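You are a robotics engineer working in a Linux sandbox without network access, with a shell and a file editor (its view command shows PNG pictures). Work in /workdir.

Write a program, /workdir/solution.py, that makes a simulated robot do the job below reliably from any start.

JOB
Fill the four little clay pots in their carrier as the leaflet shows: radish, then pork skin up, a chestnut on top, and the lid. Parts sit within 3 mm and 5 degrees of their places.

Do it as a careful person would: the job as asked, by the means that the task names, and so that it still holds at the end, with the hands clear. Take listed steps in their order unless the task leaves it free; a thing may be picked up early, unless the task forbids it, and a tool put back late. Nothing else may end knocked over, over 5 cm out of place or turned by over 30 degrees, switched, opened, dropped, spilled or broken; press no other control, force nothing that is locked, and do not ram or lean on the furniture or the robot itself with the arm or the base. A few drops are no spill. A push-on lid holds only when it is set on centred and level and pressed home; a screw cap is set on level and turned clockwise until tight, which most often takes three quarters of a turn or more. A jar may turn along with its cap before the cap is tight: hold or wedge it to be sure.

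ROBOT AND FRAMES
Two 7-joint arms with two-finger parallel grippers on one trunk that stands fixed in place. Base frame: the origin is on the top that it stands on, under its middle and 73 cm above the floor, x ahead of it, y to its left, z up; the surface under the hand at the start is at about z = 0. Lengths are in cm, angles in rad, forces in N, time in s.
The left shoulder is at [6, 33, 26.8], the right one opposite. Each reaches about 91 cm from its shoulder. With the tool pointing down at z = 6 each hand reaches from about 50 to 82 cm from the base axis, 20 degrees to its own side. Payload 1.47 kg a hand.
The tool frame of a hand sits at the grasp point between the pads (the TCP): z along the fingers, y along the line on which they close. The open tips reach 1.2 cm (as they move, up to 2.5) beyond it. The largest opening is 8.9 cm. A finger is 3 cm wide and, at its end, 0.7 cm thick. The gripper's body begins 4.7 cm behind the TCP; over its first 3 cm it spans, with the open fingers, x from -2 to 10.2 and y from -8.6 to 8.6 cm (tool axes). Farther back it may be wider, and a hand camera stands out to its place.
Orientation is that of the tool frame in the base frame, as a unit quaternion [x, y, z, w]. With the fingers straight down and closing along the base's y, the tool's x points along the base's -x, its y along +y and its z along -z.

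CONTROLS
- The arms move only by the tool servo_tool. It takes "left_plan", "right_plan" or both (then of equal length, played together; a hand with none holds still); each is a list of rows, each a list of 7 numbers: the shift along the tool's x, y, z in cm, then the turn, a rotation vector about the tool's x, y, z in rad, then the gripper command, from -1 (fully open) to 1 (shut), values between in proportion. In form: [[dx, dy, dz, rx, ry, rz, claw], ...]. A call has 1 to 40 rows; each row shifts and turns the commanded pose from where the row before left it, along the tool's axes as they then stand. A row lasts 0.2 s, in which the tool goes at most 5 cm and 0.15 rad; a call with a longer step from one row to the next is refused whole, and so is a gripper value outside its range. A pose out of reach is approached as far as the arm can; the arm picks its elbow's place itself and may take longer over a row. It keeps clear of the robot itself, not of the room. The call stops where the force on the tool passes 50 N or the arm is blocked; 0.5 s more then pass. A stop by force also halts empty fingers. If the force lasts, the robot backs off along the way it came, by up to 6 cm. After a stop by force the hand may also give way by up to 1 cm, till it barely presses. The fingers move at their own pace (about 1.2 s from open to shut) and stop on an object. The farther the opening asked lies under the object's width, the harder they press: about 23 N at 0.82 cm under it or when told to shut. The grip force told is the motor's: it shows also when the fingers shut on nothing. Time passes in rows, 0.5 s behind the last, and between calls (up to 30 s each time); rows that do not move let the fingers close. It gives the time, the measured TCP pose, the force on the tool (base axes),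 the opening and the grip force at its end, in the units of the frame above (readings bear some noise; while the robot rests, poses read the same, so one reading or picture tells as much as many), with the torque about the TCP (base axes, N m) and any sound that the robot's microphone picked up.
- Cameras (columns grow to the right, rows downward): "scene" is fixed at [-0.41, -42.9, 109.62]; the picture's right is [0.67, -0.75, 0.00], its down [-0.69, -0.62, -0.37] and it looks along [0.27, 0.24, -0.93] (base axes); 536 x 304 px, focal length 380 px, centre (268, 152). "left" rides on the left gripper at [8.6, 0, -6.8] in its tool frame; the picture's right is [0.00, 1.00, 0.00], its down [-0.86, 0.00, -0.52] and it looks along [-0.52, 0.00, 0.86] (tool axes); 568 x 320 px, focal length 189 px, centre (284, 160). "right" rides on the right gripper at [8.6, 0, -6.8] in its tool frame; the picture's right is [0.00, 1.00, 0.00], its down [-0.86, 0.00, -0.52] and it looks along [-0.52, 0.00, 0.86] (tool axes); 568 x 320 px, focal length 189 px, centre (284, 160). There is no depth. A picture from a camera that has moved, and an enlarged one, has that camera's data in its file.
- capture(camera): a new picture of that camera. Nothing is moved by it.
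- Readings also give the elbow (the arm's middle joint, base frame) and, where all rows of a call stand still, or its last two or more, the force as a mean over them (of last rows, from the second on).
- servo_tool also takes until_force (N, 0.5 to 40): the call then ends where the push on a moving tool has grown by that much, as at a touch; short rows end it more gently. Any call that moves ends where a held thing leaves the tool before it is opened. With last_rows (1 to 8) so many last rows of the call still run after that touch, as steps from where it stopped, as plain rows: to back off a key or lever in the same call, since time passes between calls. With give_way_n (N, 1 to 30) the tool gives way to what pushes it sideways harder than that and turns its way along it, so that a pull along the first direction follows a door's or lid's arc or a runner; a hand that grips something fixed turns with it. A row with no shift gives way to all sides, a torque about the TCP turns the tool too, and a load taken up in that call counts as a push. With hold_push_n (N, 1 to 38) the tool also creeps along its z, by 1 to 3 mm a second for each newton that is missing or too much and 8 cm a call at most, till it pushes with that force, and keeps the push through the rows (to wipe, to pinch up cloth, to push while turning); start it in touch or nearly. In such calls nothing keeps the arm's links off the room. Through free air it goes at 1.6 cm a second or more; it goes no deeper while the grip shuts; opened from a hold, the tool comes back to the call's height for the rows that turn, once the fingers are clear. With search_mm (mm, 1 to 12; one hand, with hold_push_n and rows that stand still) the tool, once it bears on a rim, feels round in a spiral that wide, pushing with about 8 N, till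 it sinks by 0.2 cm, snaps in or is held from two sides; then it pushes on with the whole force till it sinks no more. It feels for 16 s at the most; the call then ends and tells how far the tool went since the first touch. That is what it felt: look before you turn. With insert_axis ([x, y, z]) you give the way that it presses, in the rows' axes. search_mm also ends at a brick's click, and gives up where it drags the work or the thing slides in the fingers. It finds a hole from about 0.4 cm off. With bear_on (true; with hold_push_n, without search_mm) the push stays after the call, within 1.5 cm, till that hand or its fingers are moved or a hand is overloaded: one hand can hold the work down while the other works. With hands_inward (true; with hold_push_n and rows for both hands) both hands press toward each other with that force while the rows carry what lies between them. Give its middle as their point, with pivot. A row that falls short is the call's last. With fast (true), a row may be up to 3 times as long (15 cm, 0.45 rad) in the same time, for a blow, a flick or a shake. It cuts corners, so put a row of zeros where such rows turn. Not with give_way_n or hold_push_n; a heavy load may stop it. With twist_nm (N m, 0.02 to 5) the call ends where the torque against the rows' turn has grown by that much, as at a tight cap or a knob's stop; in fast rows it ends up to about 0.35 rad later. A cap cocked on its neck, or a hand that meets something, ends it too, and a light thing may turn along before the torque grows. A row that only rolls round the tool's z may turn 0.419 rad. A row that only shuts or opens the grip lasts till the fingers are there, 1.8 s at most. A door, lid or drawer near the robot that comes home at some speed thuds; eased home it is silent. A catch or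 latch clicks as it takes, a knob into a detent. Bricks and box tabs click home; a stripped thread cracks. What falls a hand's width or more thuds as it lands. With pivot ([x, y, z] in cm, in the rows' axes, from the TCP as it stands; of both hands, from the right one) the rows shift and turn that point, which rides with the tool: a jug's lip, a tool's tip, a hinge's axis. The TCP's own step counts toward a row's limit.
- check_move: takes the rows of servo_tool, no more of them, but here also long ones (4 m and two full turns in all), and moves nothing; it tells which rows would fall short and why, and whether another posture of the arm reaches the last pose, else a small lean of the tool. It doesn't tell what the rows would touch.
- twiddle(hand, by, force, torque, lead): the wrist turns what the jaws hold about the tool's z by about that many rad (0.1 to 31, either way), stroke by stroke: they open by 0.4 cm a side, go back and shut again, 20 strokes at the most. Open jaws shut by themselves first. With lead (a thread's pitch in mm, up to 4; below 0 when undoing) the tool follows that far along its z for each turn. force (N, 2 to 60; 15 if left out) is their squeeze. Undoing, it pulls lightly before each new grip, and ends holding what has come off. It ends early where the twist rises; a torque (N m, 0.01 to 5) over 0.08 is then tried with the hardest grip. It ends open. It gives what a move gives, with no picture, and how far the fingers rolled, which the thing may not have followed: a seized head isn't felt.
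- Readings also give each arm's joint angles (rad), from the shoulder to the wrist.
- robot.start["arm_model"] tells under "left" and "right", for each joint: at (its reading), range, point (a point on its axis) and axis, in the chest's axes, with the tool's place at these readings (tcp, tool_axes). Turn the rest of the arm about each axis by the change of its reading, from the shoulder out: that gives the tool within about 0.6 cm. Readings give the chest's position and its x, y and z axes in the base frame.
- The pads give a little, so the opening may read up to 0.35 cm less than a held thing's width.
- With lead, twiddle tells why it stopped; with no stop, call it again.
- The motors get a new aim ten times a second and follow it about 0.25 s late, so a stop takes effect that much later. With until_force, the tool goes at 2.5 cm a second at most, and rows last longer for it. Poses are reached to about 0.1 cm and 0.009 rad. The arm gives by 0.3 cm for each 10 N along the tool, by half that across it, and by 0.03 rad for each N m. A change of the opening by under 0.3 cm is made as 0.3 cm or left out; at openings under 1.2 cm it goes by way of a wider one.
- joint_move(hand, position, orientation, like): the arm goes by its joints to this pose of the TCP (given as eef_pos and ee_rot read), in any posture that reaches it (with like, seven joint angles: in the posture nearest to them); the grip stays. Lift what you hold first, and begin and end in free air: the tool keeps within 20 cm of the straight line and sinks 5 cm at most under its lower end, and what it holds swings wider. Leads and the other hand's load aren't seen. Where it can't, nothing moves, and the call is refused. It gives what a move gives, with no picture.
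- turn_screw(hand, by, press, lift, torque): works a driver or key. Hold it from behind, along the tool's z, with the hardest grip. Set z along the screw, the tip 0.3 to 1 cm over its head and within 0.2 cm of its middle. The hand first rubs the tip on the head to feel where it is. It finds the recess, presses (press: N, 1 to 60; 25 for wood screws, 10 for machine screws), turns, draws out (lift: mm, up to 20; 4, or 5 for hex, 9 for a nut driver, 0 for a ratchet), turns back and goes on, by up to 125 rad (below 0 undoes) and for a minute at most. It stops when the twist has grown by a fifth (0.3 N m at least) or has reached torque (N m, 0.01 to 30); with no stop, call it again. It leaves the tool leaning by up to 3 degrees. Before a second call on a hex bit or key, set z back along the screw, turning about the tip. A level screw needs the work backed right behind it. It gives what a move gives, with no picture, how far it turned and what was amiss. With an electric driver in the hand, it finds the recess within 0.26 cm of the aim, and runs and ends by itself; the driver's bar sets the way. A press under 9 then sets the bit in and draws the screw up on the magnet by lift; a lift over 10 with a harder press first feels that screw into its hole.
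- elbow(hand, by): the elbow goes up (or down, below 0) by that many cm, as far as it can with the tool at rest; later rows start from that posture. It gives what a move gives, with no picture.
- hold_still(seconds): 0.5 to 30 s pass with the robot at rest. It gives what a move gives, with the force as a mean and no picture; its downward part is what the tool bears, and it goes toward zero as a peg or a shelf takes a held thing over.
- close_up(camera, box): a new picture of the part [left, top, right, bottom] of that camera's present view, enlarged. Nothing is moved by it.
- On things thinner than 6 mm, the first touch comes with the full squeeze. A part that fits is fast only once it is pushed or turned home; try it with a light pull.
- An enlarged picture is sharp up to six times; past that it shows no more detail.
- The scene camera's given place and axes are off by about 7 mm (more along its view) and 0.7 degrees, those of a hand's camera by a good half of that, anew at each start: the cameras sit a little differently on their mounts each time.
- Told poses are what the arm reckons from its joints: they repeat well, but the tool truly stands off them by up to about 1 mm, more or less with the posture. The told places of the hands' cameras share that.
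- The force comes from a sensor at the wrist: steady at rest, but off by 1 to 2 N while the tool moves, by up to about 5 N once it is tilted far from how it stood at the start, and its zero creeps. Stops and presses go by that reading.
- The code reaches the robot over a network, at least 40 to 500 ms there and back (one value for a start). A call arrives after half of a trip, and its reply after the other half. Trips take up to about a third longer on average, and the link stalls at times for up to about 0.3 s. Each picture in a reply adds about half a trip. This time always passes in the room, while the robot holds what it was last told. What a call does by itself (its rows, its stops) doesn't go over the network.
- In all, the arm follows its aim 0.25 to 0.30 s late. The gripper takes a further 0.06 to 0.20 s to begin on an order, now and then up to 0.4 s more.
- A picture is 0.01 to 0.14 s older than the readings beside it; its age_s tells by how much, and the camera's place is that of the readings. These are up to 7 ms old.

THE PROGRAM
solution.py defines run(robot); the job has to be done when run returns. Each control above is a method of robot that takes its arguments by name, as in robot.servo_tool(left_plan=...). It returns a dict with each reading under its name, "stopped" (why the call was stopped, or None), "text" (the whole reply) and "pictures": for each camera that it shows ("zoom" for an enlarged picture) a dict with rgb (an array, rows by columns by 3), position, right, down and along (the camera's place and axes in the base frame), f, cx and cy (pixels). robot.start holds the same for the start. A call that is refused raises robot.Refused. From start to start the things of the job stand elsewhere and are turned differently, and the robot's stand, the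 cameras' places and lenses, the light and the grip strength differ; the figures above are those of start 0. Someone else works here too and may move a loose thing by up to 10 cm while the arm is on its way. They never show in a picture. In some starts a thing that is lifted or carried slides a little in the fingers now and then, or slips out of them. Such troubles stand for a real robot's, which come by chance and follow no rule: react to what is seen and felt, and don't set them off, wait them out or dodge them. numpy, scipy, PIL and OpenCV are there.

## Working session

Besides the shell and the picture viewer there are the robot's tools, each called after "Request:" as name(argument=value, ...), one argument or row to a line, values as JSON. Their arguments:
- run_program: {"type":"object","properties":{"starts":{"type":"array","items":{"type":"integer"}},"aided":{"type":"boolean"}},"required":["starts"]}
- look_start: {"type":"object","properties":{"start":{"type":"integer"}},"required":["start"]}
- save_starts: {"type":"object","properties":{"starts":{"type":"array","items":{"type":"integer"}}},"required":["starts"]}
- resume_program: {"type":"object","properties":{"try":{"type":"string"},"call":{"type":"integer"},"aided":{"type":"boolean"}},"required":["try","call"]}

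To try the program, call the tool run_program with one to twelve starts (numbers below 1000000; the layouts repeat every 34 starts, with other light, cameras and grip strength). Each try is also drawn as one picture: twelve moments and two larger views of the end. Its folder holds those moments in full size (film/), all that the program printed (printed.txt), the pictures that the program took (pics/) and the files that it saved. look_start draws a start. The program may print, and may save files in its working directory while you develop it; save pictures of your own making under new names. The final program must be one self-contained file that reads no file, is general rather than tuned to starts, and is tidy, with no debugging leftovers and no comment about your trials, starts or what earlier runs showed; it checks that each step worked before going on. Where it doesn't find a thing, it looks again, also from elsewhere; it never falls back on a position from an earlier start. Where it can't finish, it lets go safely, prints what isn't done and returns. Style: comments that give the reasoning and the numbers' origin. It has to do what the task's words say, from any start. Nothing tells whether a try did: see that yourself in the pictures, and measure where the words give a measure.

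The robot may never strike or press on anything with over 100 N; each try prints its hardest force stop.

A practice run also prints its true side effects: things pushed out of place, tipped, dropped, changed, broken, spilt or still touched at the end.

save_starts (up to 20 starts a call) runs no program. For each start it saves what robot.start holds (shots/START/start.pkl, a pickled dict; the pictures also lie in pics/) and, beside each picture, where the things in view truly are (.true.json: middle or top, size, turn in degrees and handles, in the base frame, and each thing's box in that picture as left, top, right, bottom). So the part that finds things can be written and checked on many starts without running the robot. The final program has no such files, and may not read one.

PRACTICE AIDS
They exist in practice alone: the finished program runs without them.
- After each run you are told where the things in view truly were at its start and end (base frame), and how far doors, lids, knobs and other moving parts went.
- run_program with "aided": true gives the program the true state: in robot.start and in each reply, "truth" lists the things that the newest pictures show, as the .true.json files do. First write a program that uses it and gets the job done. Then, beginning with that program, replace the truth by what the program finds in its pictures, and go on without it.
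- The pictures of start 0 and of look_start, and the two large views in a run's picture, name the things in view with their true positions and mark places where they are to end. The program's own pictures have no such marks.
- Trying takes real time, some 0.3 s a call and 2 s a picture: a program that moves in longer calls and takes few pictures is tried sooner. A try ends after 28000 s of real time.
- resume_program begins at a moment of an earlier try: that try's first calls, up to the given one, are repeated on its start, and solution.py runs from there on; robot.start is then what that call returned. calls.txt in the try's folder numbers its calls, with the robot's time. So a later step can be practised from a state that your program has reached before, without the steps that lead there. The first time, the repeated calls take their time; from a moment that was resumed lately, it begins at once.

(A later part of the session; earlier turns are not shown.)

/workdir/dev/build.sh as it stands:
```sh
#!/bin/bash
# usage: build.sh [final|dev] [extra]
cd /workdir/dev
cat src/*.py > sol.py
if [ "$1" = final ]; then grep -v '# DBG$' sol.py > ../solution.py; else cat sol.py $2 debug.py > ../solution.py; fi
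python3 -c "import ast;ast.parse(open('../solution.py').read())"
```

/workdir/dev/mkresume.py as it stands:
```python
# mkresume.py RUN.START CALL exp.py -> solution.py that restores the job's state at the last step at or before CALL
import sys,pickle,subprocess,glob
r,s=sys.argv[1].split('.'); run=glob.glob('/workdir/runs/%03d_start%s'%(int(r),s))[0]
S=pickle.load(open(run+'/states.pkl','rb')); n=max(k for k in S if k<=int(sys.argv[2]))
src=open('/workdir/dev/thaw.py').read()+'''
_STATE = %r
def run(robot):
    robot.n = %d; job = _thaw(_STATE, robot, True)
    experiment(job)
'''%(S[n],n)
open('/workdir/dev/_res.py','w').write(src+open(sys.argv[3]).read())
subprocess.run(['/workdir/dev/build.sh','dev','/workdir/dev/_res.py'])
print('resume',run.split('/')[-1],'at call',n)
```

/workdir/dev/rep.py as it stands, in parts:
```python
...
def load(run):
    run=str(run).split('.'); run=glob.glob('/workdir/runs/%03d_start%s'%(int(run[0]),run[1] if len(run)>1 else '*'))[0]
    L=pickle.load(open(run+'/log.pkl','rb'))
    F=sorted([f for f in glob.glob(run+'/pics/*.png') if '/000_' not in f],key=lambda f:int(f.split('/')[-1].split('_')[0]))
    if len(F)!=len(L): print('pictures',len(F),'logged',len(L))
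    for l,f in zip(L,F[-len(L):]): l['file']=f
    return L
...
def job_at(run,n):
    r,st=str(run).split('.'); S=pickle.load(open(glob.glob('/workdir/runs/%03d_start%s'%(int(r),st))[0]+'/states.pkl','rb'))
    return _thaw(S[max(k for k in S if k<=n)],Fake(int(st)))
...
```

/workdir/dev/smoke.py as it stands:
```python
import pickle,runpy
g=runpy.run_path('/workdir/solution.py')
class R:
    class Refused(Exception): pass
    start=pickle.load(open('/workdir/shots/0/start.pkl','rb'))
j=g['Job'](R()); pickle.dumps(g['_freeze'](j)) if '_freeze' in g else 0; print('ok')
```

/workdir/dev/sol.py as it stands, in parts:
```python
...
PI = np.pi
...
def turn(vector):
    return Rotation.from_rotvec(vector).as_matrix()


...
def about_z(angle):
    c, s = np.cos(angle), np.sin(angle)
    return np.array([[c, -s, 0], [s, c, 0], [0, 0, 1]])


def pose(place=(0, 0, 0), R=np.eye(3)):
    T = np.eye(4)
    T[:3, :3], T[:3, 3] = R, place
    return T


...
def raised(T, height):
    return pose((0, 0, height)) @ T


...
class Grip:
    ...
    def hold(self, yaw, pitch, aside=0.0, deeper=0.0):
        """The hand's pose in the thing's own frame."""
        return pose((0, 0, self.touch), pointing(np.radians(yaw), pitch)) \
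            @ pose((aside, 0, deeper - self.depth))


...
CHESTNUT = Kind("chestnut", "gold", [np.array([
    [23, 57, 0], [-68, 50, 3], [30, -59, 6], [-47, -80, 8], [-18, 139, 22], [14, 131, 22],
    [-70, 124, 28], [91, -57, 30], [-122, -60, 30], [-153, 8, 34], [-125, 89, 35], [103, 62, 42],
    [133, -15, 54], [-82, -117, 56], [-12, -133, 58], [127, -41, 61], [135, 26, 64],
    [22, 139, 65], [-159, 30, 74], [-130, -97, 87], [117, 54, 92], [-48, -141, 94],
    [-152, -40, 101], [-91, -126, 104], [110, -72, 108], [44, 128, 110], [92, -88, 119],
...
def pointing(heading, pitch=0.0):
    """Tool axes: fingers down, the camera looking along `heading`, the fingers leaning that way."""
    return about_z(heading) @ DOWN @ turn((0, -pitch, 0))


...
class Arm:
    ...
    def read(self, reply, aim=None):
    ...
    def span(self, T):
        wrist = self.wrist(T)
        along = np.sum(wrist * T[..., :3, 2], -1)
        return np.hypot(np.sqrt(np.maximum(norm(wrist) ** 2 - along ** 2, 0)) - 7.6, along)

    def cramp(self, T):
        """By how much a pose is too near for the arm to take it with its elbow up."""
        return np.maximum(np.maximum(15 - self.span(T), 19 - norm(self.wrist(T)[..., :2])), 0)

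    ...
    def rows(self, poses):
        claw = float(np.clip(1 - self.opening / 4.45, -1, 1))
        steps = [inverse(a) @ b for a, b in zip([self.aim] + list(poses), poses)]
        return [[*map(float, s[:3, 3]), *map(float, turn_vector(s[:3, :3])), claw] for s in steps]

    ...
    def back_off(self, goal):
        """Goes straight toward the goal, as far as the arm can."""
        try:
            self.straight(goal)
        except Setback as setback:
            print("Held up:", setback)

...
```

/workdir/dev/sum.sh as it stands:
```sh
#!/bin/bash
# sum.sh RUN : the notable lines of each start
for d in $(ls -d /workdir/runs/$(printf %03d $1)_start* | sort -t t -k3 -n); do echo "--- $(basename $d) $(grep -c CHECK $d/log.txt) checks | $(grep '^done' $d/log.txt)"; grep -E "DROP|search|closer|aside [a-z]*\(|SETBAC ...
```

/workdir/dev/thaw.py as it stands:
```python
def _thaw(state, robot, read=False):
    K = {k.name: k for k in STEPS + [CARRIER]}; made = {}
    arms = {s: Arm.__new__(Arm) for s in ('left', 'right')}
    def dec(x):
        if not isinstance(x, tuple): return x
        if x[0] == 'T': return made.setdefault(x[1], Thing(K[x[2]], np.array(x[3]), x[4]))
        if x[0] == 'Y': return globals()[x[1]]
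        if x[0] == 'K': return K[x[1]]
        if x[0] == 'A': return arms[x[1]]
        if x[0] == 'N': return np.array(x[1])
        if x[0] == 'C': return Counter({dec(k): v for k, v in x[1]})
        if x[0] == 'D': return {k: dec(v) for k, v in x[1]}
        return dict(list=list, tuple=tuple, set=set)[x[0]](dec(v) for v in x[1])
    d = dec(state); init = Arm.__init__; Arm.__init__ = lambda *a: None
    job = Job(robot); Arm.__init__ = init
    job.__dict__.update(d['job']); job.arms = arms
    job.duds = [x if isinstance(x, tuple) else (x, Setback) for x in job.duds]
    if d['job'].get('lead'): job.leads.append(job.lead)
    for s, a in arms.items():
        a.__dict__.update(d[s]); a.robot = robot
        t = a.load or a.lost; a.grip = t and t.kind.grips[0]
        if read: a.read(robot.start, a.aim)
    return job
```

Request:
run_program(
  starts=[38,46],
  aided=true,
)

```text
start 38: the program ran to its end; ended at 1889 s after 1536 calls; force stops 0; side effects: none; picture: runs/045_start38/film.png
truly, at the start (base frame, cm): bamboo carrier middle [31.1, -9.8, 1.0], turned -89.0 degrees; little clay pot middle [21.9, 8.0, 3.1], turned -12.0 degrees; radish round middle [48.0, 23.3, 1.3], turned -90.0 degrees; braised pork square middle [48.6, -10.3, 1.8], turned -90.0 degrees; glazed chestnut middle [28.6, -54.5, 1.4], turned -89.0 degrees; little clay lid middle [17.9, -32.8, 1.9], turned -84.0 degrees; little clay pot middle [21.0, 19.7, 3.1], turned -100.0 degrees; radish round middle [48.0, 16.1, 1.3], turned -90.0 degrees; braised pork square middle [48.2, -16.9, 1.8], turned -100.0 degrees; glazed chestnut middle [34.6, -54.5, 1.4], turned -39.0 degrees; little clay lid middle [29.1, -42.0, 1.9], turned -94.0 degrees; little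 clay pot middle [35.0, 13.8, 3.1], turned -6.0 degrees; radish round middle [48.0, 8.9, 1.3], turned -90.0 degrees; braised pork square middle [47.7, -23.5, 1.8], turned -92.0 degrees; glazed chestnut middle [40.5, -54.3, 1.4], turned 11.0 degrees; little clay lid middle [34.9, -26.7, 1.9], turned -83.0 degrees
truly, at the end (base frame, cm): bamboo carrier middle [31.1, -9.8, 1.0], turned -89.0 degrees; little clay pot middle [21.9, 8.0, 3.1], turned -12.0 degrees; radish round middle [48.0, 23.3, 1.3], turned -90.0 degrees; braised pork square middle [48.6, -10.4, 1.8], turned -90.0 degrees; glazed chestnut middle [16.1, -10.3, 1.3], turned -63.0 degrees; little clay lid middle [17.9, -32.8, 1.9], turned -84.0 degrees; little clay pot middle [21.0, 19.7, 3.1], turned -100.0 degrees; radish round middle [48.0, 16.1, 1.3], turned -90.0 degrees; braised pork square middle [48.2, -16.9, 1.8], turned -100.0 degrees; glazed chestnut middle [34.6, -54.5, 1.4], turned -39.0 degrees; little clay lid middle [29.1, -42.0, 1.9], turned -94.0 degrees; little clay pot middle [35.0, 13.8, 3.1], turned -6.0 degrees; radish round middle [48.0, 8.9, 1.3], turned -90.0 degrees; braised pork square middle [47.7, -23.5, 1.8], turned -92.0 degrees; glazed chestnut middle [13.6, -12.5, 1.0], turned -123.0 degrees; little clay lid middle [40.7, -30.3, 2.4], turned 79.0 degrees
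done [0, 0, 0, 0] time 1871.0 | real 3021 s

start 46: the program ran to its end; ended at 829 s after 536 calls; force stops 0; side effects: none; picture: runs/045_start46/film.png
truly, at the start (base frame, cm): bamboo carrier middle [29.8, -9.6, 1.0], turned -84.0 degrees; little clay pot middle [22.9, 9.5, 3.1], turned -26.0 degrees; radish round middle [48.0, 23.3, 1.3], turned -90.0 degrees; braised pork square middle [46.9, -8.5, 1.8], turned -85.0 degrees; glazed chestnut middle [21.9, -55.3, 1.4], turned -73.0 degrees; little clay lid middle [21.1, -27.6, 1.9], turned -83.0 degrees; little clay pot middle [22.3, 25.0, 3.1], turned 91.0 degrees; radish round middle [48.0, 16.1, 1.3], turned -90.0 degrees; braised pork square middle [47.0, -15.1, 1.8], turned -95.0 degrees; glazed chestnut middle [27.6, -53.5, 1.4], turned -23.0 degrees; little clay lid middle [27.3, -38.7, 1.9], turned -101.0 degrees; little clay pot middle [36.3, 9.8, 3.1], turned 0.0 degrees; radish round middle [48.0, 8.9, 1.3], turned -90.0 degrees; braised pork square middle [47.1, -21.7, 1.8], turned -87.0 degrees; glazed chestnut middle [33.2, -51.7, 1.4], turned 27.0 degrees; little clay lid middle [37.3, -27.2, 1.9], turned -86.0 degrees
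truly, at the end (base frame, cm): bamboo carrier middle [21.9, -10.0, 1.0], turned -85.0 degrees; little clay pot middle [22.9, 9.5, 3.1], turned -26.0 degrees; radish round middle [48.0, 23.3, 1.3], turned -90.0 degrees; braised pork square middle [46.9, -8.5, 1.8], turned -85.0 degrees; glazed chestnut middle [21.9, -55.3, 1.4], turned -73.0 degrees; little clay lid middle [24.0, -27.9, 1.9], turned -121.0 degrees; little clay pot middle [22.3, 25.0, 3.1], turned 91.0 degrees; radish round middle [48.0, 16.1, 1.3], turned -90.0 degrees; braised pork square middle [37.9, -12.0, 1.3], turned -90.0 degrees; glazed chestnut middle [37.0, -6.2, 0.9], turned 74.0 degrees; little clay lid middle [27.3, -38.8, 1.9], turned -101.0 degrees; little clay pot middle [36.3, 9.8, 3.1], turned 0.0 degrees; radish round middle [48.0, 8.9, 1.3], turned -90.0 degrees; braised pork square middle [47.1, -21.7, 1.8], turned -87.0 degrees; glazed chestnut middle [40.3, -19.7, 0.9], turned -2.0 degrees; little clay lid middle [37.3, -27.2, 1.9], turned -86.0 degrees
done [0, 0, 0, 0] time 828.7 | real 1004 s
```

```bash
cd /workdir/dev; ./sum.sh 45 70 | cut -c1-120; grep CHECK ../runs/045_start38/log.txt | cut -c1-150 | awk 'NR%60==1'
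```

```text
--- 045_start38 630 checks | done [0, 0, 0, 0] time 1871.0
DROP chestnut 0.3 1.35 96 [ 36.  -34.7   4.8]
slip at [ 36.  -34.7   4.8] 3.65 0.0 None
SETBACK 97 the chestnut slipped out of the fingers
search chestnut(32.00,-34.41,0.00|-89 t0 s0.88) chestnut(32.09,-33.65,1.85|-46 t155 s0.82) 216
closer truth ([32.0, -34.1, 0.9], 13.0, 157) [ 32.  -34.1   0.9]
closer chestnut(32.09,-33.65,1.84|-43 t155 s0.83) 324
aside chestnut(32.09,-33.65,1.84|-43 t155 s0.83) pitch -2.62 [ 36.         -34.75251595   0.        ]
search chestnut(25.50,-29.91,0.00|-89 t0 s0.95) chestnut(25.43,-29.68,0.45|28 t24 s0.75) 216
closer truth ([25.7, -30.1, 1.0], -92.0, 158) [ 25.6 -30.1   1.1]
closer chestnut(25.48,-29.90,2.07|161 t165 s0.81) 324
aside chestnut(25.48,-29.90,2.07|161 t165 s0.81) pitch -2.62 [ 36.         -34.75251595   0.        ]
search chestnut(14.50,-11.91,0.00|-89 t0 s0.93) chestnut(14.01,-11.40,1.82|46 t152 s0.75) 216
closer truth ([14.5, -11.7, 0.9], 83.0, 157) [ 14.4 -11.6   0.9]
closer chestnut(14.06,-11.38,1.84|31 t155 s0.83) 324
aside chestnut(14.06,-11.38,1.84|31 t155 s0.83) pitch -2.79 [16.         -8.75251595  0.        ]
search chestnut(14.00,-12.41,0.00|-89 t0 s0.87) chestnut(14.53,-12.06,1.92|58 t158 s0.68) 216
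closer truth ([14.3, -12.3, 1.0], -125.0, 158) [ 14.4 -12.1   1.1]
closer chestnut(14.60,-12.36,2.02|100 t161 s0.67) 324
aside chestnut(14.60,-12.36,2.02|100 t161 s0.67) pitch -2.80 [16.         -8.75251595  0.        ]
search chestnut(13.50,-12.41,0.00|-89 t0 s0.91) chestnut(12.96,-12.45,1.91|-81 t149 s0.84) 216
closer truth ([13.6, -12.6, 1.0], -124.0, 147) [ 13.5 -12.6   1. ]
closer chestnut(12.99,-12.45,1.92|-79 t150 s0.84) 324
SETBACK 290 the fingers find no room round the chestnut
search chestnut(13.50,-12.91,0.00|-89 t0 s0.86) chestnut(12.99,-12.55,1.88|-76 t149 s0.85) 216
closer truth ([13.6, -12.6, 1.0], -124.0, 147) [ 13.5 -12.6   1. ]
closer chestnut(13.00,-12.55,1.89|-78 t150 s0.86) 324
SETBACK 318 the fingers find no room round the chestnut
search chestnut(12.48,-12.41,1.41|90 t90 s0.76) chestnut(12.99,-12.44,1.89|-83 t150 s0.84) 216
closer truth ([13.6, -12.6, 1.0], -124.0, 147) [ 13.5 -12.6   1. ]
closer chestnut(12.98,-12.45,1.89|-82 t150 s0.83) 324
SETBACK 363 the fingers find no room round the chestnut
search chestnut(13.50,-12.91,0.00|-89 t0 s0.82) chestnut(12.98,-12.56,1.91|-77 t149 s0.88) 216
closer truth ([13.6, -12.6, 1.0], -124.0, 147) [ 13.5 -12.7   1. ]
closer chestnut(12.99,-12.55,1.91|-78 t149 s0.85) 324
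SETBACK 393 the fingers find no room round the chestnut
closer END 393 1
DROP chestnut 0 1.2 420 [ 15.  -19.8   3.2]
slip at [ 15.  -19.8   3.2] 3.55 0.0 None
SETBACK 421 the chestnut slipped out of the fingers
SETBACK 441 the right arm did not get there (None)
search chestnut(13.50,-12.41,0.00|-89 t0 s0.93) chestnut(12.96,-12.49,1.89|-79 t150 s0.85) 216
closer truth ([13.6, -12.6, 1.0], -124.0, 147) [ 13.5 -12.6   1. ]
closer chestnut(12.98,-12.48,1.89|-79 t150 s0.86) 324
SETBACK 463 the fingers find no room round the chestnut
search chestnut(13.50,-12.41,0.00|-89 t0 s0.85) chestnut(13.00,-12.56,1.92|-76 t149 s0.87) 216
closer truth ([13.6, -12.6, 1.0], -124.0, 147) [ 13.5 -12.6   1. ]
closer chestnut(13.00,-12.56,1.92|-76 t149 s0.87) 324
SETBACK 494 the fingers find no room round the chestnut
search chestnut(15.00,-17.91,0.00|-89 t0 s0.85) chestnut(15.30,-17.58,2.03|-17 t165 s0.81) 216
closer truth ([15.2, -17.4, 1.0], 78.0, 158) [ 15.2 -17.3   1.1]
closer chestnut(15.29,-17.58,2.04|-25 t165 s0.82) 324
aside chestnut(15.29,-17.58,2.04|-25 t165 s0.82) pitch -2.79 [16.         -8.75251595  0.        ]
search chestnut(14.00,0.59,0.00|-89 t0 s0.90) chestnut(13.70,1.07,1.85|8 t154 s0.84) 162
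closer truth ([14.1, 0.6, 0.9], 71.0, 157) [14.   0.7  0.9]
closer chestnut(13.72,1.07,1.86|5 t155 s0.85) 270
SETBACK 579 the fingers find no room round the chestnut
search chestnut(14.00,0.09,0.00|-89 t0 s0.83) chestnut(13.71,1.01,1.86|16 t152 s0.81) 162
closer truth ([14.1, 0.6, 0.9], 71.0, 157) [14.   0.7  1. ]
closer chestnut(13.74,1.00,1.88|15 t154 s0.83) 270
aside chestnut(13.74,1.00,1.88|15 t154 s0.83) pitch -2.79 [16.         -8.83282305  0.        ]
search chestnut(17.50,-7.91,0.00|-89 t0 s0.83) chestnut(17.76,-8.05,2.13|-29 t158 s0.68) 216
closer truth ([17.5, -7.9, 1.0], 140.0, 158) [17.4 -7.9  1.1]
closer chestnut(17.70,-7.91,2.08|13 t165 s0.82) 324
aside chestnut(17.70,-7.91,2.08|13 t165 s0.82) pitch -2.79 [16.         -9.83282305  0.        ]
search chestnut(12.48,-12.41,1.41|90 t90 s0.78) chestnut(13.02,-12.48,1.95|-92 t151 s0.87) 216
closer truth ([13.6, -12.5, 1.0], -123.0, 149) [ 13.5 -12.6   1.1]
closer chestnut(13.03,-12.49,1.96|-91 t151 s0.85) 324
SETBACK 681 the fingers find no room round the chestnut
closer END 681 1
DROP lid 0.55 1.35 707 [ 38.  -27.8   6.5]
--- 045_start46 7 checks | done [0, 0, 0, 0] time 828.7
DROP chestnut 0.3 1.35 94 [ 14.1 -14.7   4.9]
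slip at [ 14.1 -14.7   4.9] 3.6 0.1 None
SETBACK 95 the chestnut slipped out of the fingers
search chestnut(8.28,-12.13,1.41|45 t90 s0.61) chestnut(8.34,-12.33,-0.12|71 t4 s0.84) 162
closer truth ([21.9, -55.3, 1.4], -73.0, 6) [  8.4 -12.3   0.9]
closer chestnut(8.33,-12.32,-0.12|71 t3 s0.85) 270
closer END 123 0
DROP chestnut 0 1.2 161 [ 40.2 -18.1   3.2]
slip at [ 40.2 -18.1   3.2] 3.65 0.1 None
SETBACK 162 the chestnut slipped out of the fingers
search chestnut(40.00,-19.85,0.00|-85 t0 s0.61) chestnut(40.40,-19.75,-0.08|-3 t1 s0.80) 216
closer truth ([40.3, -19.7, 0.9], -2.0, 6) [ 40.4 -19.8   0.9]
closer chestnut(40.41,-19.75,-0.07|-2 t0 s0.81) 324
closer END 188 0
DROP lid 0.55 1.35 213 [ 25.  -28.1   6.8]
slip at [ 25.  -28.1   6.8] 3.6 0.0 None
SETBACK 214 the lid slipped out of the fingers
search lid(25.50,-32.35,0.00|-85 t0 s0.83) lid(25.55,-32.20,0.59|-9 t9 s0.74) 463
closer truth ([25.4, -31.9, 2.4], -178.0, 10) [ 25.5 -32.    1.6]
closer lid(25.55,-32.21,0.58|-26 t10 s0.76) 711
aside lid(25.55,-32.21,0.58|-26 t10 s0.76) pitch -0.35 [ 24.         -28.09213438   0.        ]
search lid(24.00,-28.35,0.00|-85 t0 s0.84) lid(23.96,-28.13,0.03|-122 t0 s0.81) 486
closer truth ([23.9, -28.1, 1.9], 178.0, 0) [ 24.  -28.1   1. ]
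closer lid(23.95,-28.13,0.03|-122 t0 s0.82) 733
closer END 281 0
DROP lid 0.3 1.3 301 [ 20.  -30.    5.3]
slip at [ 20.  -30.    5.3] 3.6 0.0 None
SETBACK 302 the lid slipped out of the fingers
search lid(20.00,-25.35,0.00|-85 t0 s0.84) lid(19.98,-25.54,0.04|-45 t0 s0.80) 487
closer truth ([19.9, -25.5, 1.9], -106.0, 0) [ 20.  -25.5   1. ]
closer lid(19.98,-25.54,0.04|-45 t0 s0.79) 726
closer END 332 0
closer RELAY pork(47.04,-15.19,0.48|-5 t0 s0.86)
aside pork(47.04,-15.19,0.48|-5 t0 s0.86) pitch 0.00 [ 38.         -12.09213438   0.        ]
search pork(38.00,-11.85,0.00|-85 t0 s0.91) pork(38.04,-11.97,0.01|-179 t3 s0.77) 216
closer truth ([37.9, -12.0, 1.3], -90.0, 0) [ 38.  -12.    1.3]
closer pork(38.03,-11.99,-0.00|1 t2 s0.76) 324
closer RELAY chestnut(27.74,-53.57,0.48|-22 t0 s0.86)
aside chestnut(27.74,-53.57,0.48|-22 t0 s0.86) pitch -0.00 [37.         -6.09213438  0.        ]
search chestnut(37.00,-6.35,0.00|-85 t0 s0.70) chestnut(37.03,-6.16,-0.03|74 t0 s0.86) 216
closer truth ([37.0, -6.2, 0.9], 74.0, 6) [37.  -6.2  1. ]
closer chestnut(37.02,-6.16,-0.04|74 t1 s0.87) 324
closer RELAY lid(20.00,-25.55,0.00|-45 t0 s0.78)
aside lid(20.00,-25.55,0.00|-45 t0 s0.78) pitch 0.30 [ 24.         -28.09213438   0.        ]
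search lid(24.00,-27.85,0.00|-85 t0 s0.90) lid(24.07,-27.97,0.02|141 t0 s0.77) 476
closer truth ([24.0, -27.9, 1.9], -121.0, 0) [ 24.1 -28.    1. ]
closer lid(24.06,-27.96,0.02|141 t0 s0.76) 723
closer RELAY radish(47.95,1.77,0.48|-77 t0 s0.97)
aside radish(47.95,1.77,0.48|-77 t0 s0.97) pitch -0.00 [37.         -0.04046028  0.        ]
search radish(37.00,-0.35,0.00|-85 t0 s0.78) radish(37.06,-0.14,0.11|110 t3 s0.91) 216
closer truth ([48.0, 8.9, 1.3], -90.0, 0) [37.  -0.1  0.9]
closer radish(37.05,-0.13,0.10|-167 t2 s0.81) 324
Not done: 4 of the 4 places still lack their pot.
Not done: 4 of the 4 places still lack their radish.
Not done: 4 of the 4 places still lack their pork.
Not done: 4 of the 4 places still lack their chestnut.
Not done: 4 of the 4 places still lack their lid.
   CHECK 132 right hand would fall short: row 3, 11 (row 3: the arm would meet the robot's body; short by 2.4 cm and 0.175 rad; another posture of the
   CHECK 951 right hand would fall short: row 1, 2, 3, 4, 5, 6, 7, 8, 9, 10 (row 1: the arm would meet the robot's body; short by 0.6 cm and 0.0 rad; 
   CHECK 1014 right hand would fall short: row 1, 2, 3, 4, 5, 6, 7, 8, 9, 10 (row 1: the arm would meet the robot's body; short by 0.6 cm and 0.0 rad;
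   CHECK 1075 right hand would fall short: row 1, 2, 3, 4, 5, 6, 7, 8, 9, 10 (row 1: the arm would meet the robot's body; short by 0.6 cm and 0.0 rad;
   CHECK 1136 right hand would fall short: row 1, 2, 3, 4, 5, 6, 7, 8, 9, 10 (row 1: the arm would meet the robot's body; short by 0.6 cm and 0.0 rad;
   CHECK 1198 right hand would fall short: row 1, 2, 3, 4, 5, 6, 7, 8, 9, 10 (row 1: the arm would meet the robot's body; short by 0.6 cm and 0.0 rad;
   CHECK 1260 right hand would fall short: row 1, 2, 3, 4, 5, 6, 7, 8, 9, 10 (row 1: the arm would meet the robot's body; short by 0.6 cm and 0.0 rad;
   CHECK 1322 right hand would fall short: row 1, 2, 3, 4, 5, 6, 7, 8, 9, 10 (row 1: the arm would meet the robot's body; short by 0.6 cm and 0.0 rad;
   CHECK 1384 right hand would fall short: row 1, 2, 3, 4, 5, 6, 7, 8, 9, 10 (row 1: the arm would meet the robot's body; short by 0.6 cm and 0.0 rad;
   CHECK 1445 right hand would fall short: row 1, 2, 3, 4, 5, 6, 7, 8, 9, 10, 11, 12, 13, 14, 15, 16, 17, 18, 19 (row 1: the arm would meet the robot'
   CHECK 1507 right hand would fall short: row 1, 2, 3, 4, 5, 6, 7, 8, 9, 10, 11, 12, 13, 14, 15, 16, 17, 18, 19 (row 1: the arm would meet the robot'
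```

```bash
cd /workdir/dev; awk '/DROP lid 0.55/{f=1} f' ../runs/045_start38/log.txt | awk '!/CHECK/ || (c++<6)' | cut -c1-260 | head -40; sed -n '880,900p' ../runs/045_start38/calls.txt | cut -c1-200
```

```text
DROP lid 0.55 1.35 707 [ 38.  -27.8   6.5]
slip at [ 38.  -27.7   6.5] 3.59 0.1 None
SETBACK 708 the lid slipped out of the fingers
Held up: the right arm did not get there (None)
search lid(47.29,-28.21,4.50|45 t90 s0.56) lid(46.67,-27.98,2.06|-25 t91 s0.48) 410
closer truth ([31.7, -25.1, 2.0], -117.0, 139) [ 47.6 -27.8   1.6]
closer lid(48.55,-27.64,1.65|-120 t92 s0.45) 611
search lid(29.79,-25.62,4.02|135 t90 s0.52) lid(30.48,-25.10,3.40|81 t139 s0.65) 462
closer truth ([31.7, -25.1, 2.0], -117.0, 139) [ 31.1 -25.1   2.7]
closer lid(30.48,-25.09,3.41|-27 t139 s0.67) 697
gripped lid 7.96 20.6 at [ 31.48 -25.33   3.47]
   pic 760 elbow [ 17. -56.  42.]
held lid [-0.28 -0.01  0.12] score 0.66
aside lid(30.48,-25.09,3.41|-27 t139 s0.67) pitch -1.75 [ 36.         -28.75251595   0.        ]
   STOP 762 stopped in row 6 (right hand): the held thing left the tool; the commanded pose is now the measured one [0.8, -0.1, 0.4] [-1.3, 0.0, 0.6]
SETBACK 762 the right arm did not get there (stopped in row 6 (right hand): the held thing left the tool; the commanded pose is now the measured one)
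slip at [ 31.1 -25.1   5.1] 0.0 16.9 None
SETBACK 764 the lid slipped out of the fingers
search lid(32.00,-24.41,0.00|-89 t0 s0.69) lid(32.13,-25.14,3.75|89 t179 s0.61) 494
closer truth ([32.2, -25.2, 1.9], -115.0, 180) [ 32.1 -25.1   2.7]
closer lid(32.13,-25.15,3.73|-157 t179 s0.61) 745
gripped lid 7.96 20.5 at [ 32.15 -25.24   3.11]
held lid [-0.17  0.    0.02] score 0.79
aside lid(32.13,-25.15,3.73|-157 t179 s0.61) pitch -2.44 [ 38.         -27.75251595   0.        ]
search lid(46.50,-15.41,4.50|90 t90 s0.65) lid(47.51,-19.07,4.01|-23 t96 s0.52) 363
closer truth ([41.1, -34.2, 2.0], -130.0, 139) [ 48.5 -19.1   3.9]
closer lid(47.52,-19.02,3.99|-43 t95 s0.49) 577
search lid(47.29,-22.21,4.50|45 t90 s0.59) lid(48.70,-26.19,2.67|147 t77 s0.46) 415
closer truth ([41.1, -34.2, 2.0], -130.0, 139) [ 47.8 -26.2   2.9]
closer lid(48.74,-26.30,2.69|139 t78 s0.46) 630
search lid(37.48,-26.92,3.85|-90 t80 s0.61) lid(41.36,-35.33,3.46|164 t139 s0.55) 416
closer truth ([41.1, -34.2, 2.0], -130.0, 139) [ 41.2 -34.7   2.7]
closer lid(41.35,-35.33,3.44|74 t138 s0.58) 639
gripped lid 7.92 20.9 at [ 41.22 -34.67   3.09]
held lid [-0.29 -0.01  0.21] score 0.71
aside lid(41.35,-35.33,3.44|74 t138 s0.58) pitch -1.75 [ 38.         -28.75251595   0.        ]
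aside right -0.9 [-2.4  0.7  1.9  1.8 -0.7  1.6 -1.4]
   now [-0.9 -0.1 -0.   1.8 -0.   1.4 -1.9]
search lid(37.50,-29.41,0.00|-89 t0 s0.95) lid(37.59,-29.35,0.06|-22 t0 s0.83) 490
closer truth ([37.6, -29.4, 1.9], 113.0, 0) [ 37.6 -29.3   1.1]
880 1618.5 s joint_move
881 1618.8 s check_move
882 1622.6 s servo_tool
883 1622.8 s capture
884 1623.5 s check_move
885 1625.5 s servo_tool
886 1625.7 s close_up
887 1626.1 s check_move
888 1628.9 s servo_tool
889 1629.2 s close_up
890 1629.6 s check_move
891 1634.4 s servo_tool
892 1634.6 s close_up
893 1635.0 s check_move
894 1640.6 s servo_tool
895 1640.9 s close_up
896 1644.4 s elbow
897 1644.7 s check_move
898 1646.0 s servo_tool
899 1646.3 s close_up
900 1646.8 s check_move
```

```bash
cd /workdir/dev; awk '/^search lid\(37.50/{f=1} f' ../runs/045_start38/log.txt | awk '!/CHECK/ || (c++<3)' | cut -c1-330 | head -30; sed -n '915,940p' ../runs/045_start38/calls.txt | cut -c1-200 | tr '\n' ';'; python3 - <<'EOF'
from rep import *
S=pickle.load(open('/workdir/runs/045_start38/states.pkl','rb')); print(sorted(S)[-8:])
j=job_at('45.38',9999); a=j.arm; print(a.side,np.round(a.T,2),np.round(a.joints,2),a.elbow,a.width,a.span(a.T),a.cramp(a.T))
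EOF
```

```text
search lid(37.50,-29.41,0.00|-89 t0 s0.95) lid(37.59,-29.35,0.06|-22 t0 s0.83) 490
closer truth ([37.6, -29.4, 1.9], 113.0, 0) [ 37.6 -29.3   1.1]
closer lid(37.59,-29.34,0.06|-22 t0 s0.80) 737
closer END 902 0
stays 0.93
examine lid(37.59,-29.34,0.06|-22 t0 s0.88) lid(37.60,-29.30,0.02|-22 t0 s0.90)
   match 0.96 floor 0.02
gripped lid 1.88 20.8 at [ 38.13 -29.19   4.78]
held lid [-0.16 -0.    0.02] score 0.70
DROP lid 0.3 1.3 921 [ 38.  -28.7   5.4]
slip at [ 38.  -28.7   5.4] 3.59 0.1 None
SETBACK 922 the lid slipped out of the fingers
Held up: the right arm did not get there (None)
   CHECK 926 right hand would fall short: row 1, 2, 3, 4, 5, 6, 7, 8, 9, 10 (row 1: the arm would meet the robot's body; short by 0.6 cm and 0.0 rad; another posture of the arm reaches the last pose)
   CHECK 927 right hand would fall short: row 1, 2, 3, 4, 5, 6, 7, 8, 9, 10 (row 1: the arm would meet the robot's body; short by 0.6 cm and 0.0 rad; another posture of the arm reaches the last pose)
   CHECK 928 right hand would fall short: row 1, 2, 3, 4, 5, 6, 7, 8, 9, 10, 11, 12, 13, 14, 15, 16, 17, 18, 19 (row 1: the arm would meet the robot's body; short by 0.6 cm and 0.0 rad; another posture of the arm reaches the last pose)
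SETBACK 1050 found no way to look round a lost part
SETBACK 1062 could not park the right arm
SETBACK 1074 could not park the right arm
SETBACK 1086 could not park the right arm
SETBACK 1098 could not park the right arm
SETBACK 1110 could not park the right arm
SETBACK 1122 could not park the right arm
SETBACK 1134 could not park the right arm
closer END 1134 1
SETBACK 1258 the carrier is not in sight
SETBACK 1382 the carrier is not in sight
SETBACK 1512 the carrier is not in sight
SETBACK 1524 could not park the right arm
Held up: could not park the right arm
915 1664.1 s check_move;916 1668.7 s servo_tool;917 1672.0 s servo_tool;918 1673.6 s servo_tool;919 1673.9 s close_up;920 1674.4 s check_move;921 1682.2 s servo_tool;922 1683.6 s servo_tool;923 1684.7 s servo_tool;924 1685.9 s servo_tool;925 1687.1 s elbow;926 1687.4 s check_move;927 1687.9 s check_move;928 1688.2 s check_move;929 1688.5 s check_move;930 1688.8 s check_move;931 1689.0 s check_move;932 1689.3 s check_move;933 1689.6 s check_move;934 1689.9 s check_move;935 1690.2 s check_move;936 1690.4 s check_move;937 1690.7 s check_move;938 1691.0 s check_move;939 1691.2 s check_move;940 1691.5 s check_move;[924, 1050, 1062, 1074, 1086, 1098, 1110, 1122]
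right [[  0.23  -0.5    0.83  34.73]
 [ -0.13  -0.87  -0.48 -26.86]
 [  0.96   0.    -0.27   6.75]
 [  0.     0.     0.     1.  ]] [-0.33  0.64  1.23  2.94 -1.78  1.89  3.05] [ 25.5  -34.41  49.2 ] 3.19 16.331165195007966 0.0
```

```bash
cd /workdir/dev; cat > exp_esc.py <<'EOF'
def experiment(job):
    arm = job.arm; R = job.robot
    def st(tag): print(tag, np.round(arm.T[:3, 3], 1), np.round(arm.joints, 2), np.round(arm.elbow))
    st('start')
    for d in ((0, 0, 8), (8, 0, 0), (6, 0, 6), (-6, 0, 6), (0, 8, 3), (0, -8, 3)):
        r = R.check_move(right_plan=arm.rows([pose(d) @ arm.aim])); print(d, r['text'][:200].replace('\n', ' '))
    arm.read(R.elbow(hand='right', by=40), arm.aim); st('elbow')
    for d in ((0, 0, 8), (8, 0, 0), (6, 0, 6), (-6, 0, 6), (0, 8, 3), (0, -8, 3)):
        r = R.check_move(right_plan=arm.rows([pose(d) @ arm.aim])); print(d, r['text'][:200].replace('\n', ' '))
    arm.back_off(raised(arm.aim, 8)); st('up')
    arm.back_off(pose((6, 0, 6)) @ arm.aim); st('out')
    try:
        T = pose(arm.T[:3, 3] + (5, 0, 15), pointing(PI))
        r = R.joint_move(hand='right', position=T[:3, 3].tolist(), orientation=Rotation.from_matrix(T[:3, :3]).as_quat().tolist())
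        arm.read(r); print(r['text'][:300])
    except R.Refused as e: print('refused', e)
    st('joint')
EOF
python3 mkresume.py 45.38 924 exp_esc.py; python3 smoke.py; python3 - <<'EOF'
from rep import *
P=CHESTNUT.points
for g in (-45,18.5,-81):
    H=CHESTNUT.grips[0].hold(g,0); print(g,np.ptp(P@H[:3,1]))
H=ConvexHull(P)
# rest attitudes
c=P[H.vertices].mean(0)
for tilt,az in ((157,0),(157,90),(157,180),(157,270)):
    R=about_z(0)@turn(np.radians(tilt)*np.array([np.cos(np.radians(az)),np.sin(np.radians(az)),0]))
    Q=P@R.T; print(az,np.round([np.ptp(Q@[np.cos(a),np.sin(a),0]) for a in np.arange(12)*PI/12],2), np.ptp(Q[:,2]).round(2))
EOF
```

```text
resume 045_start38 at call 924
ok
-45 2.8213560569343246
18.5 2.713318651232544
-81 2.937912284434598
0 [2.94 2.95 2.87 2.81 2.62 2.71 2.77 2.74 2.77 2.76 2.84 2.89] 2.35
90 [2.81 2.86 2.85 2.75 2.65 2.65 2.8  2.9  2.89 2.77 2.81 2.86] 2.19
180 [2.94 2.92 2.92 2.92 2.81 2.88 2.98 2.95 2.85 2.81 2.91 2.97] 2.28
270 [2.85 2.87 2.93 2.9  2.82 2.8  2.8  2.84 2.83 2.79 2.74 2.74] 2.24
```

Request:
resume_program(
  try="045_start38",
  call=924,
  aided=true,
)

```text
start 38: the program ran to its end; ended at 1696 s after 16 calls; force stops 0; side effects: none; picture: runs/046_start38/film.png
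truly, at the start (base frame, cm): bamboo carrier middle [31.1, -9.8, 1.0], turned -89.0 degrees; little clay pot middle [21.9, 8.0, 3.1], turned -12.0 degrees; radish round middle [48.0, 23.3, 1.3], turned -90.0 degrees; braised pork square middle [48.6, -10.3, 1.8], turned -90.0 degrees; glazed chestnut middle [28.6, -54.5, 1.4], turned -89.0 degrees; little clay lid middle [17.9, -32.8, 1.9], turned -84.0 degrees; little clay pot middle [21.0, 19.7, 3.1], turned -100.0 degrees; radish round middle [48.0, 16.1, 1.3], turned -90.0 degrees; braised pork square middle [48.2, -16.9, 1.8], turned -100.0 degrees; glazed chestnut middle [34.6, -54.5, 1.4], turned -39.0 degrees; little clay lid middle [29.1, -42.0, 1.9], turned -94.0 degrees; little clay pot middle [35.0, 13.8, 3.1], turned -6.0 degrees; radish round middle [48.0, 8.9, 1.3], turned -90.0 degrees; braised pork square middle [47.7, -23.5, 1.8], turned -92.0 degrees; glazed chestnut middle [40.5, -54.3, 1.4], turned 11.0 degrees; little clay lid middle [34.9, -26.7, 1.9], turned -83.0 degrees
truly, at the end (base frame, cm): bamboo carrier middle [31.1, -9.8, 1.0], turned -89.0 degrees; little clay pot middle [21.9, 8.0, 3.1], turned -12.0 degrees; radish round middle [48.0, 23.3, 1.3], turned -90.0 degrees; braised pork square middle [48.6, -10.4, 1.8], turned -90.0 degrees; glazed chestnut middle [16.1, -10.3, 1.3], turned -63.0 degrees; little clay lid middle [17.9, -32.8, 1.9], turned -84.0 degrees; little clay pot middle [21.0, 19.7, 3.1], turned -100.0 degrees; radish round middle [48.0, 16.1, 1.3], turned -90.0 degrees; braised pork square middle [48.2, -16.9, 1.8], turned -100.0 degrees; glazed chestnut middle [34.6, -54.5, 1.4], turned -39.0 degrees; little clay lid middle [29.1, -42.0, 1.9], turned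 -94.0 degrees; little clay pot middle [35.0, 13.8, 3.1], turned -6.0 degrees; radish round middle [48.0, 8.9, 1.3], turned -90.0 degrees; braised pork square middle [47.7, -23.5, 1.8], turned -92.0 degrees; glazed chestnut middle [13.6, -12.5, 1.0], turned -123.0 degrees; little clay lid middle [40.7, -30.3, 2.4], turned 79.0 degrees
joint [ 40.7 -26.8  23.1] [ 0.94 -0.51 -0.67  2.4  -0.33  1.18  0.47] [  2. -44.  54.] | real 11 s
```

```bash
cd /workdir/dev; cut -c1-250 ../runs/046_start38/log.txt
```

```text
start [ 34.7 -26.8   6.8] [-0.39  0.74  1.26  2.94 -1.83  1.99  3.03] [ 27. -36.  47.]
   CHECK 925 right hand would fall short: row 1 (row 1: the arm would meet the robot's body; short by 8.0 cm and 0.0 rad; another posture of the arm reaches the last pose)
(0, 0, 8) right hand would fall short: row 1 (row 1: the arm would meet the robot's body; short by 8.0 cm and 0.0 rad; another posture of the arm reaches the last pose)
(8, 0, 0) every row is in reach
   CHECK 927 right hand would fall short: row 1 (row 1: the arm would meet the robot's body; short by 8.5 cm and 0.0 rad; another posture of the arm reaches the last pose)
(6, 0, 6) right hand would fall short: row 1 (row 1: the arm would meet the robot's body; short by 8.5 cm and 0.0 rad; another posture of the arm reaches the last pose)
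   CHECK 928 right hand would fall short: row 1 (row 1: the arm would meet the robot's body; short by 8.5 cm and 0.0 rad; another posture of the arm reaches the last pose)
(-6, 0, 6) right hand would fall short: row 1 (row 1: the arm would meet the robot's body; short by 8.5 cm and 0.0 rad; another posture of the arm reaches the last pose)
(0, 8, 3) every row is in reach
   CHECK 930 right hand would fall short: row 1 (row 1: the arm would meet the robot's body; short by 8.5 cm and 0.0 rad; no clear posture reaches the last pose from here; it does with the tool turned by [-0.14, -0.227, 0.0] rad about the base axes)
(0, -8, 3) right hand would fall short: row 1 (row 1: the arm would meet the robot's body; short by 8.5 cm and 0.0 rad; no clear posture reaches the last pose from here; it does with the tool turned by [-0.14, -
elbow [ 34.7 -26.8   6.8] [-0.32  0.64  1.22  2.93 -1.78  1.89  3.06] [ 26. -34.  49.]
   CHECK 932 right hand would fall short: row 1 (row 1: the arm would meet the robot's body; short by 7.6 cm and 0.0 rad; another posture of the arm reaches the last pose)
(0, 0, 8) right hand would fall short: row 1 (row 1: the arm would meet the robot's body; short by 7.6 cm and 0.0 rad; another posture of the arm reaches the last pose)
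(8, 0, 0) every row is in reach
   CHECK 934 right hand would fall short: row 1 (row 1: the arm would meet the robot's body; short by 7.2 cm and 0.0 rad; another posture of the arm reaches the last pose)
(6, 0, 6) right hand would fall short: row 1 (row 1: the arm would meet the robot's body; short by 7.2 cm and 0.0 rad; another posture of the arm reaches the last pose)
   CHECK 935 right hand would fall short: row 1 (row 1: the arm would meet the robot's body; short by 8.2 cm and 0.0 rad; another posture of the arm reaches the last pose)
(-6, 0, 6) right hand would fall short: row 1 (row 1: the arm would meet the robot's body; short by 8.2 cm and 0.0 rad; another posture of the arm reaches the last pose)
(0, 8, 3) every row is in reach
   CHECK 937 right hand would fall short: row 1 (row 1: the arm would meet the robot's body; short by 8.3 cm and 0.0 rad; no clear posture reaches the last pose from here; it does with the tool turned by [-0.14, -0.227, 0.0] rad about the base axes)
(0, -8, 3) right hand would fall short: row 1 (row 1: the arm would meet the robot's body; short by 8.3 cm and 0.0 rad; no clear posture reaches the last pose from here; it does with the tool turned by [-0.14, -
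Held up: the right arm did not get there (None)
up [ 34.7 -26.8   7. ] [-0.35  0.63  1.25  2.94 -1.77  1.88  3.04] [ 25. -35.  50.]
Held up: the right arm did not get there (None)
out [ 35.7 -26.8   8.1] [-0.34  0.42  1.26  2.94 -1.73  1.68  3.02] [ 20. -33.  53.]
time_s: 1696.4
left_eef_pos: [-20.54, 69.38, 34.03]
left_ee_rot: [0.976, 0.217, 0.001, 0.0]
left_force: [0.4, 0.2, 0.0]
left_moment: [-0.03, 0.04, -0.02]
left_width: 8.83
left_finger_force: 0.2
left_joint angles: [-2.119, -0.096, -0.077, 1.826, -0.005, 1.414, -1.756]
left_elbow: [4.38, 34.8, 56.48]

joint [ 40.7 -26.8  23.1] [ 0.94 -0.51 -0.67  2.4  -0.33  1.18  0.47] [  2. -44.  54.]
real {'check_move': 4, 'elbow': 1, 'servo_tool': 3, 'joint_move': 3} cpu 2
```

```bash
cd /workdir/runs; n=0; for d in $(ls -d 0[2-4]*_start*); do [ -f $d/log.txt ] || continue; grep -q DROP $d/log.txt && continue; grep -q '^done' $d/log.txt || continue; n=$((n+1)); awk -v d=$d '/^slip at/{s=$0; w=1; next} w==1&&/SETBACK/{k=$0; sub(/.*the /,"",k); sub(/ slipped.*/,"",k); if(k~/fingers/){k=$0; sub(/.*again: the /,"",k); sub(/ .*/,"",k)}; w=2; next} w==2&&/^(search|placed|missing|examine|closer)/{print d,k,substr(s,9,20),"->",substr($0,1,100); w=0}' $d/log.txt; done | cut -c1-170; echo $n
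```

```text
022_start13 SETBACK [47.5 21.8  2.4] 3.9 -> examine radish(48.00,23.37,0.48|-90 t0 s0.75) radish(47.88,23.27,0.62|-102 t0 s0.95)
022_start14 SETBACK [ 36.4 -14.8   9. ]  -> examine chestnut(25.50,-63.64,0.48|-89 t0 s0.70) chestnut(25.52,-63.64,0.48|-32 t0 s0.87)
022_start8 SETBACK [34.8 -7.1  6.3] 2.0 -> examine pot(17.00,-9.31,0.00|-90 t0 s0.43) pot(17.00,-9.31,0.00|-90 t0 s0.00)
030_start15 pot [ 35.  -26.    6.8]  -> placed pot(34.97,-25.87,1.05|-86 t0 s0.87) shift 0.18 yaw 2.2 
030_start15 pork [ 42.5 -20.8   9.9]  -> examine pork(45.50,-23.15,0.00|-88 t0 s0.94) pork(45.92,-23.04,0.53|-90 t0 s0.63)
030_start15 chestnut [ 19.2 -60.1   3.7]  -> examine chestnut(17.00,-61.15,0.48|-88 t0 s0.95) chestnut(16.96,-61.01,0.50|-114 t0 s0.83)
030_start18 lid [ 25.1 -39.2   3.7]  -> examine lid(24.50,-39.18,0.00|-89 t0 s0.94) lid(24.47,-39.23,-0.00|-90 t0 s0.87)
030_start20 radish [30.5 -2.6  3.3] 3.9 -> examine radish(36.50,-4.16,0.00|-92 t0 s0.72) radish(36.21,-4.15,0.05|-76 t0 s0.92)
031_start31 lid [ 29.1 -42.2   4.2]  -> examine lid(30.50,-47.05,0.00|-89 t0 s0.75) lid(30.56,-47.23,0.03|-86 t0 s0.86)
031_start33 radish [ 40.2 -20.8   8.8]  -> placed pot(36.16,-14.32,1.14|-85 t0 s0.80) shift 0.11 yaw 0.1 
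031_start33 radish [41.7  8.4  3.3] 4.0 -> examine radish(46.00,8.66,0.48|-85 t0 s0.84) radish(46.04,8.59,0.92|-69 t0 s0.79)
031_start33 radish [18.5 -8.   9.7] 4.0 -> placed pot(24.83,-4.85,1.09|-84 t0 s0.85) shift 0.05 yaw 0.6 
040_start64 radish [48.  13.4  3.3] 4.0 -> search radish(48.00,14.03,0.48|-94 t0 s0.93) radish(48.00,13.81,0.54|-25 t1 s0.94) 216
040_start64 radish [34.7 -9.   9.8] 3.5 -> missing radish(33.30,-10.17,1.60|-85 t0 s0.00)
040_start67 lid [ 24.6 -35.    3.6]  -> search lid(21.50,-38.50,0.00|-85 t0 s0.85) lid(21.50,-38.69,0.03|-88 t0 s0.75) 487
0
```

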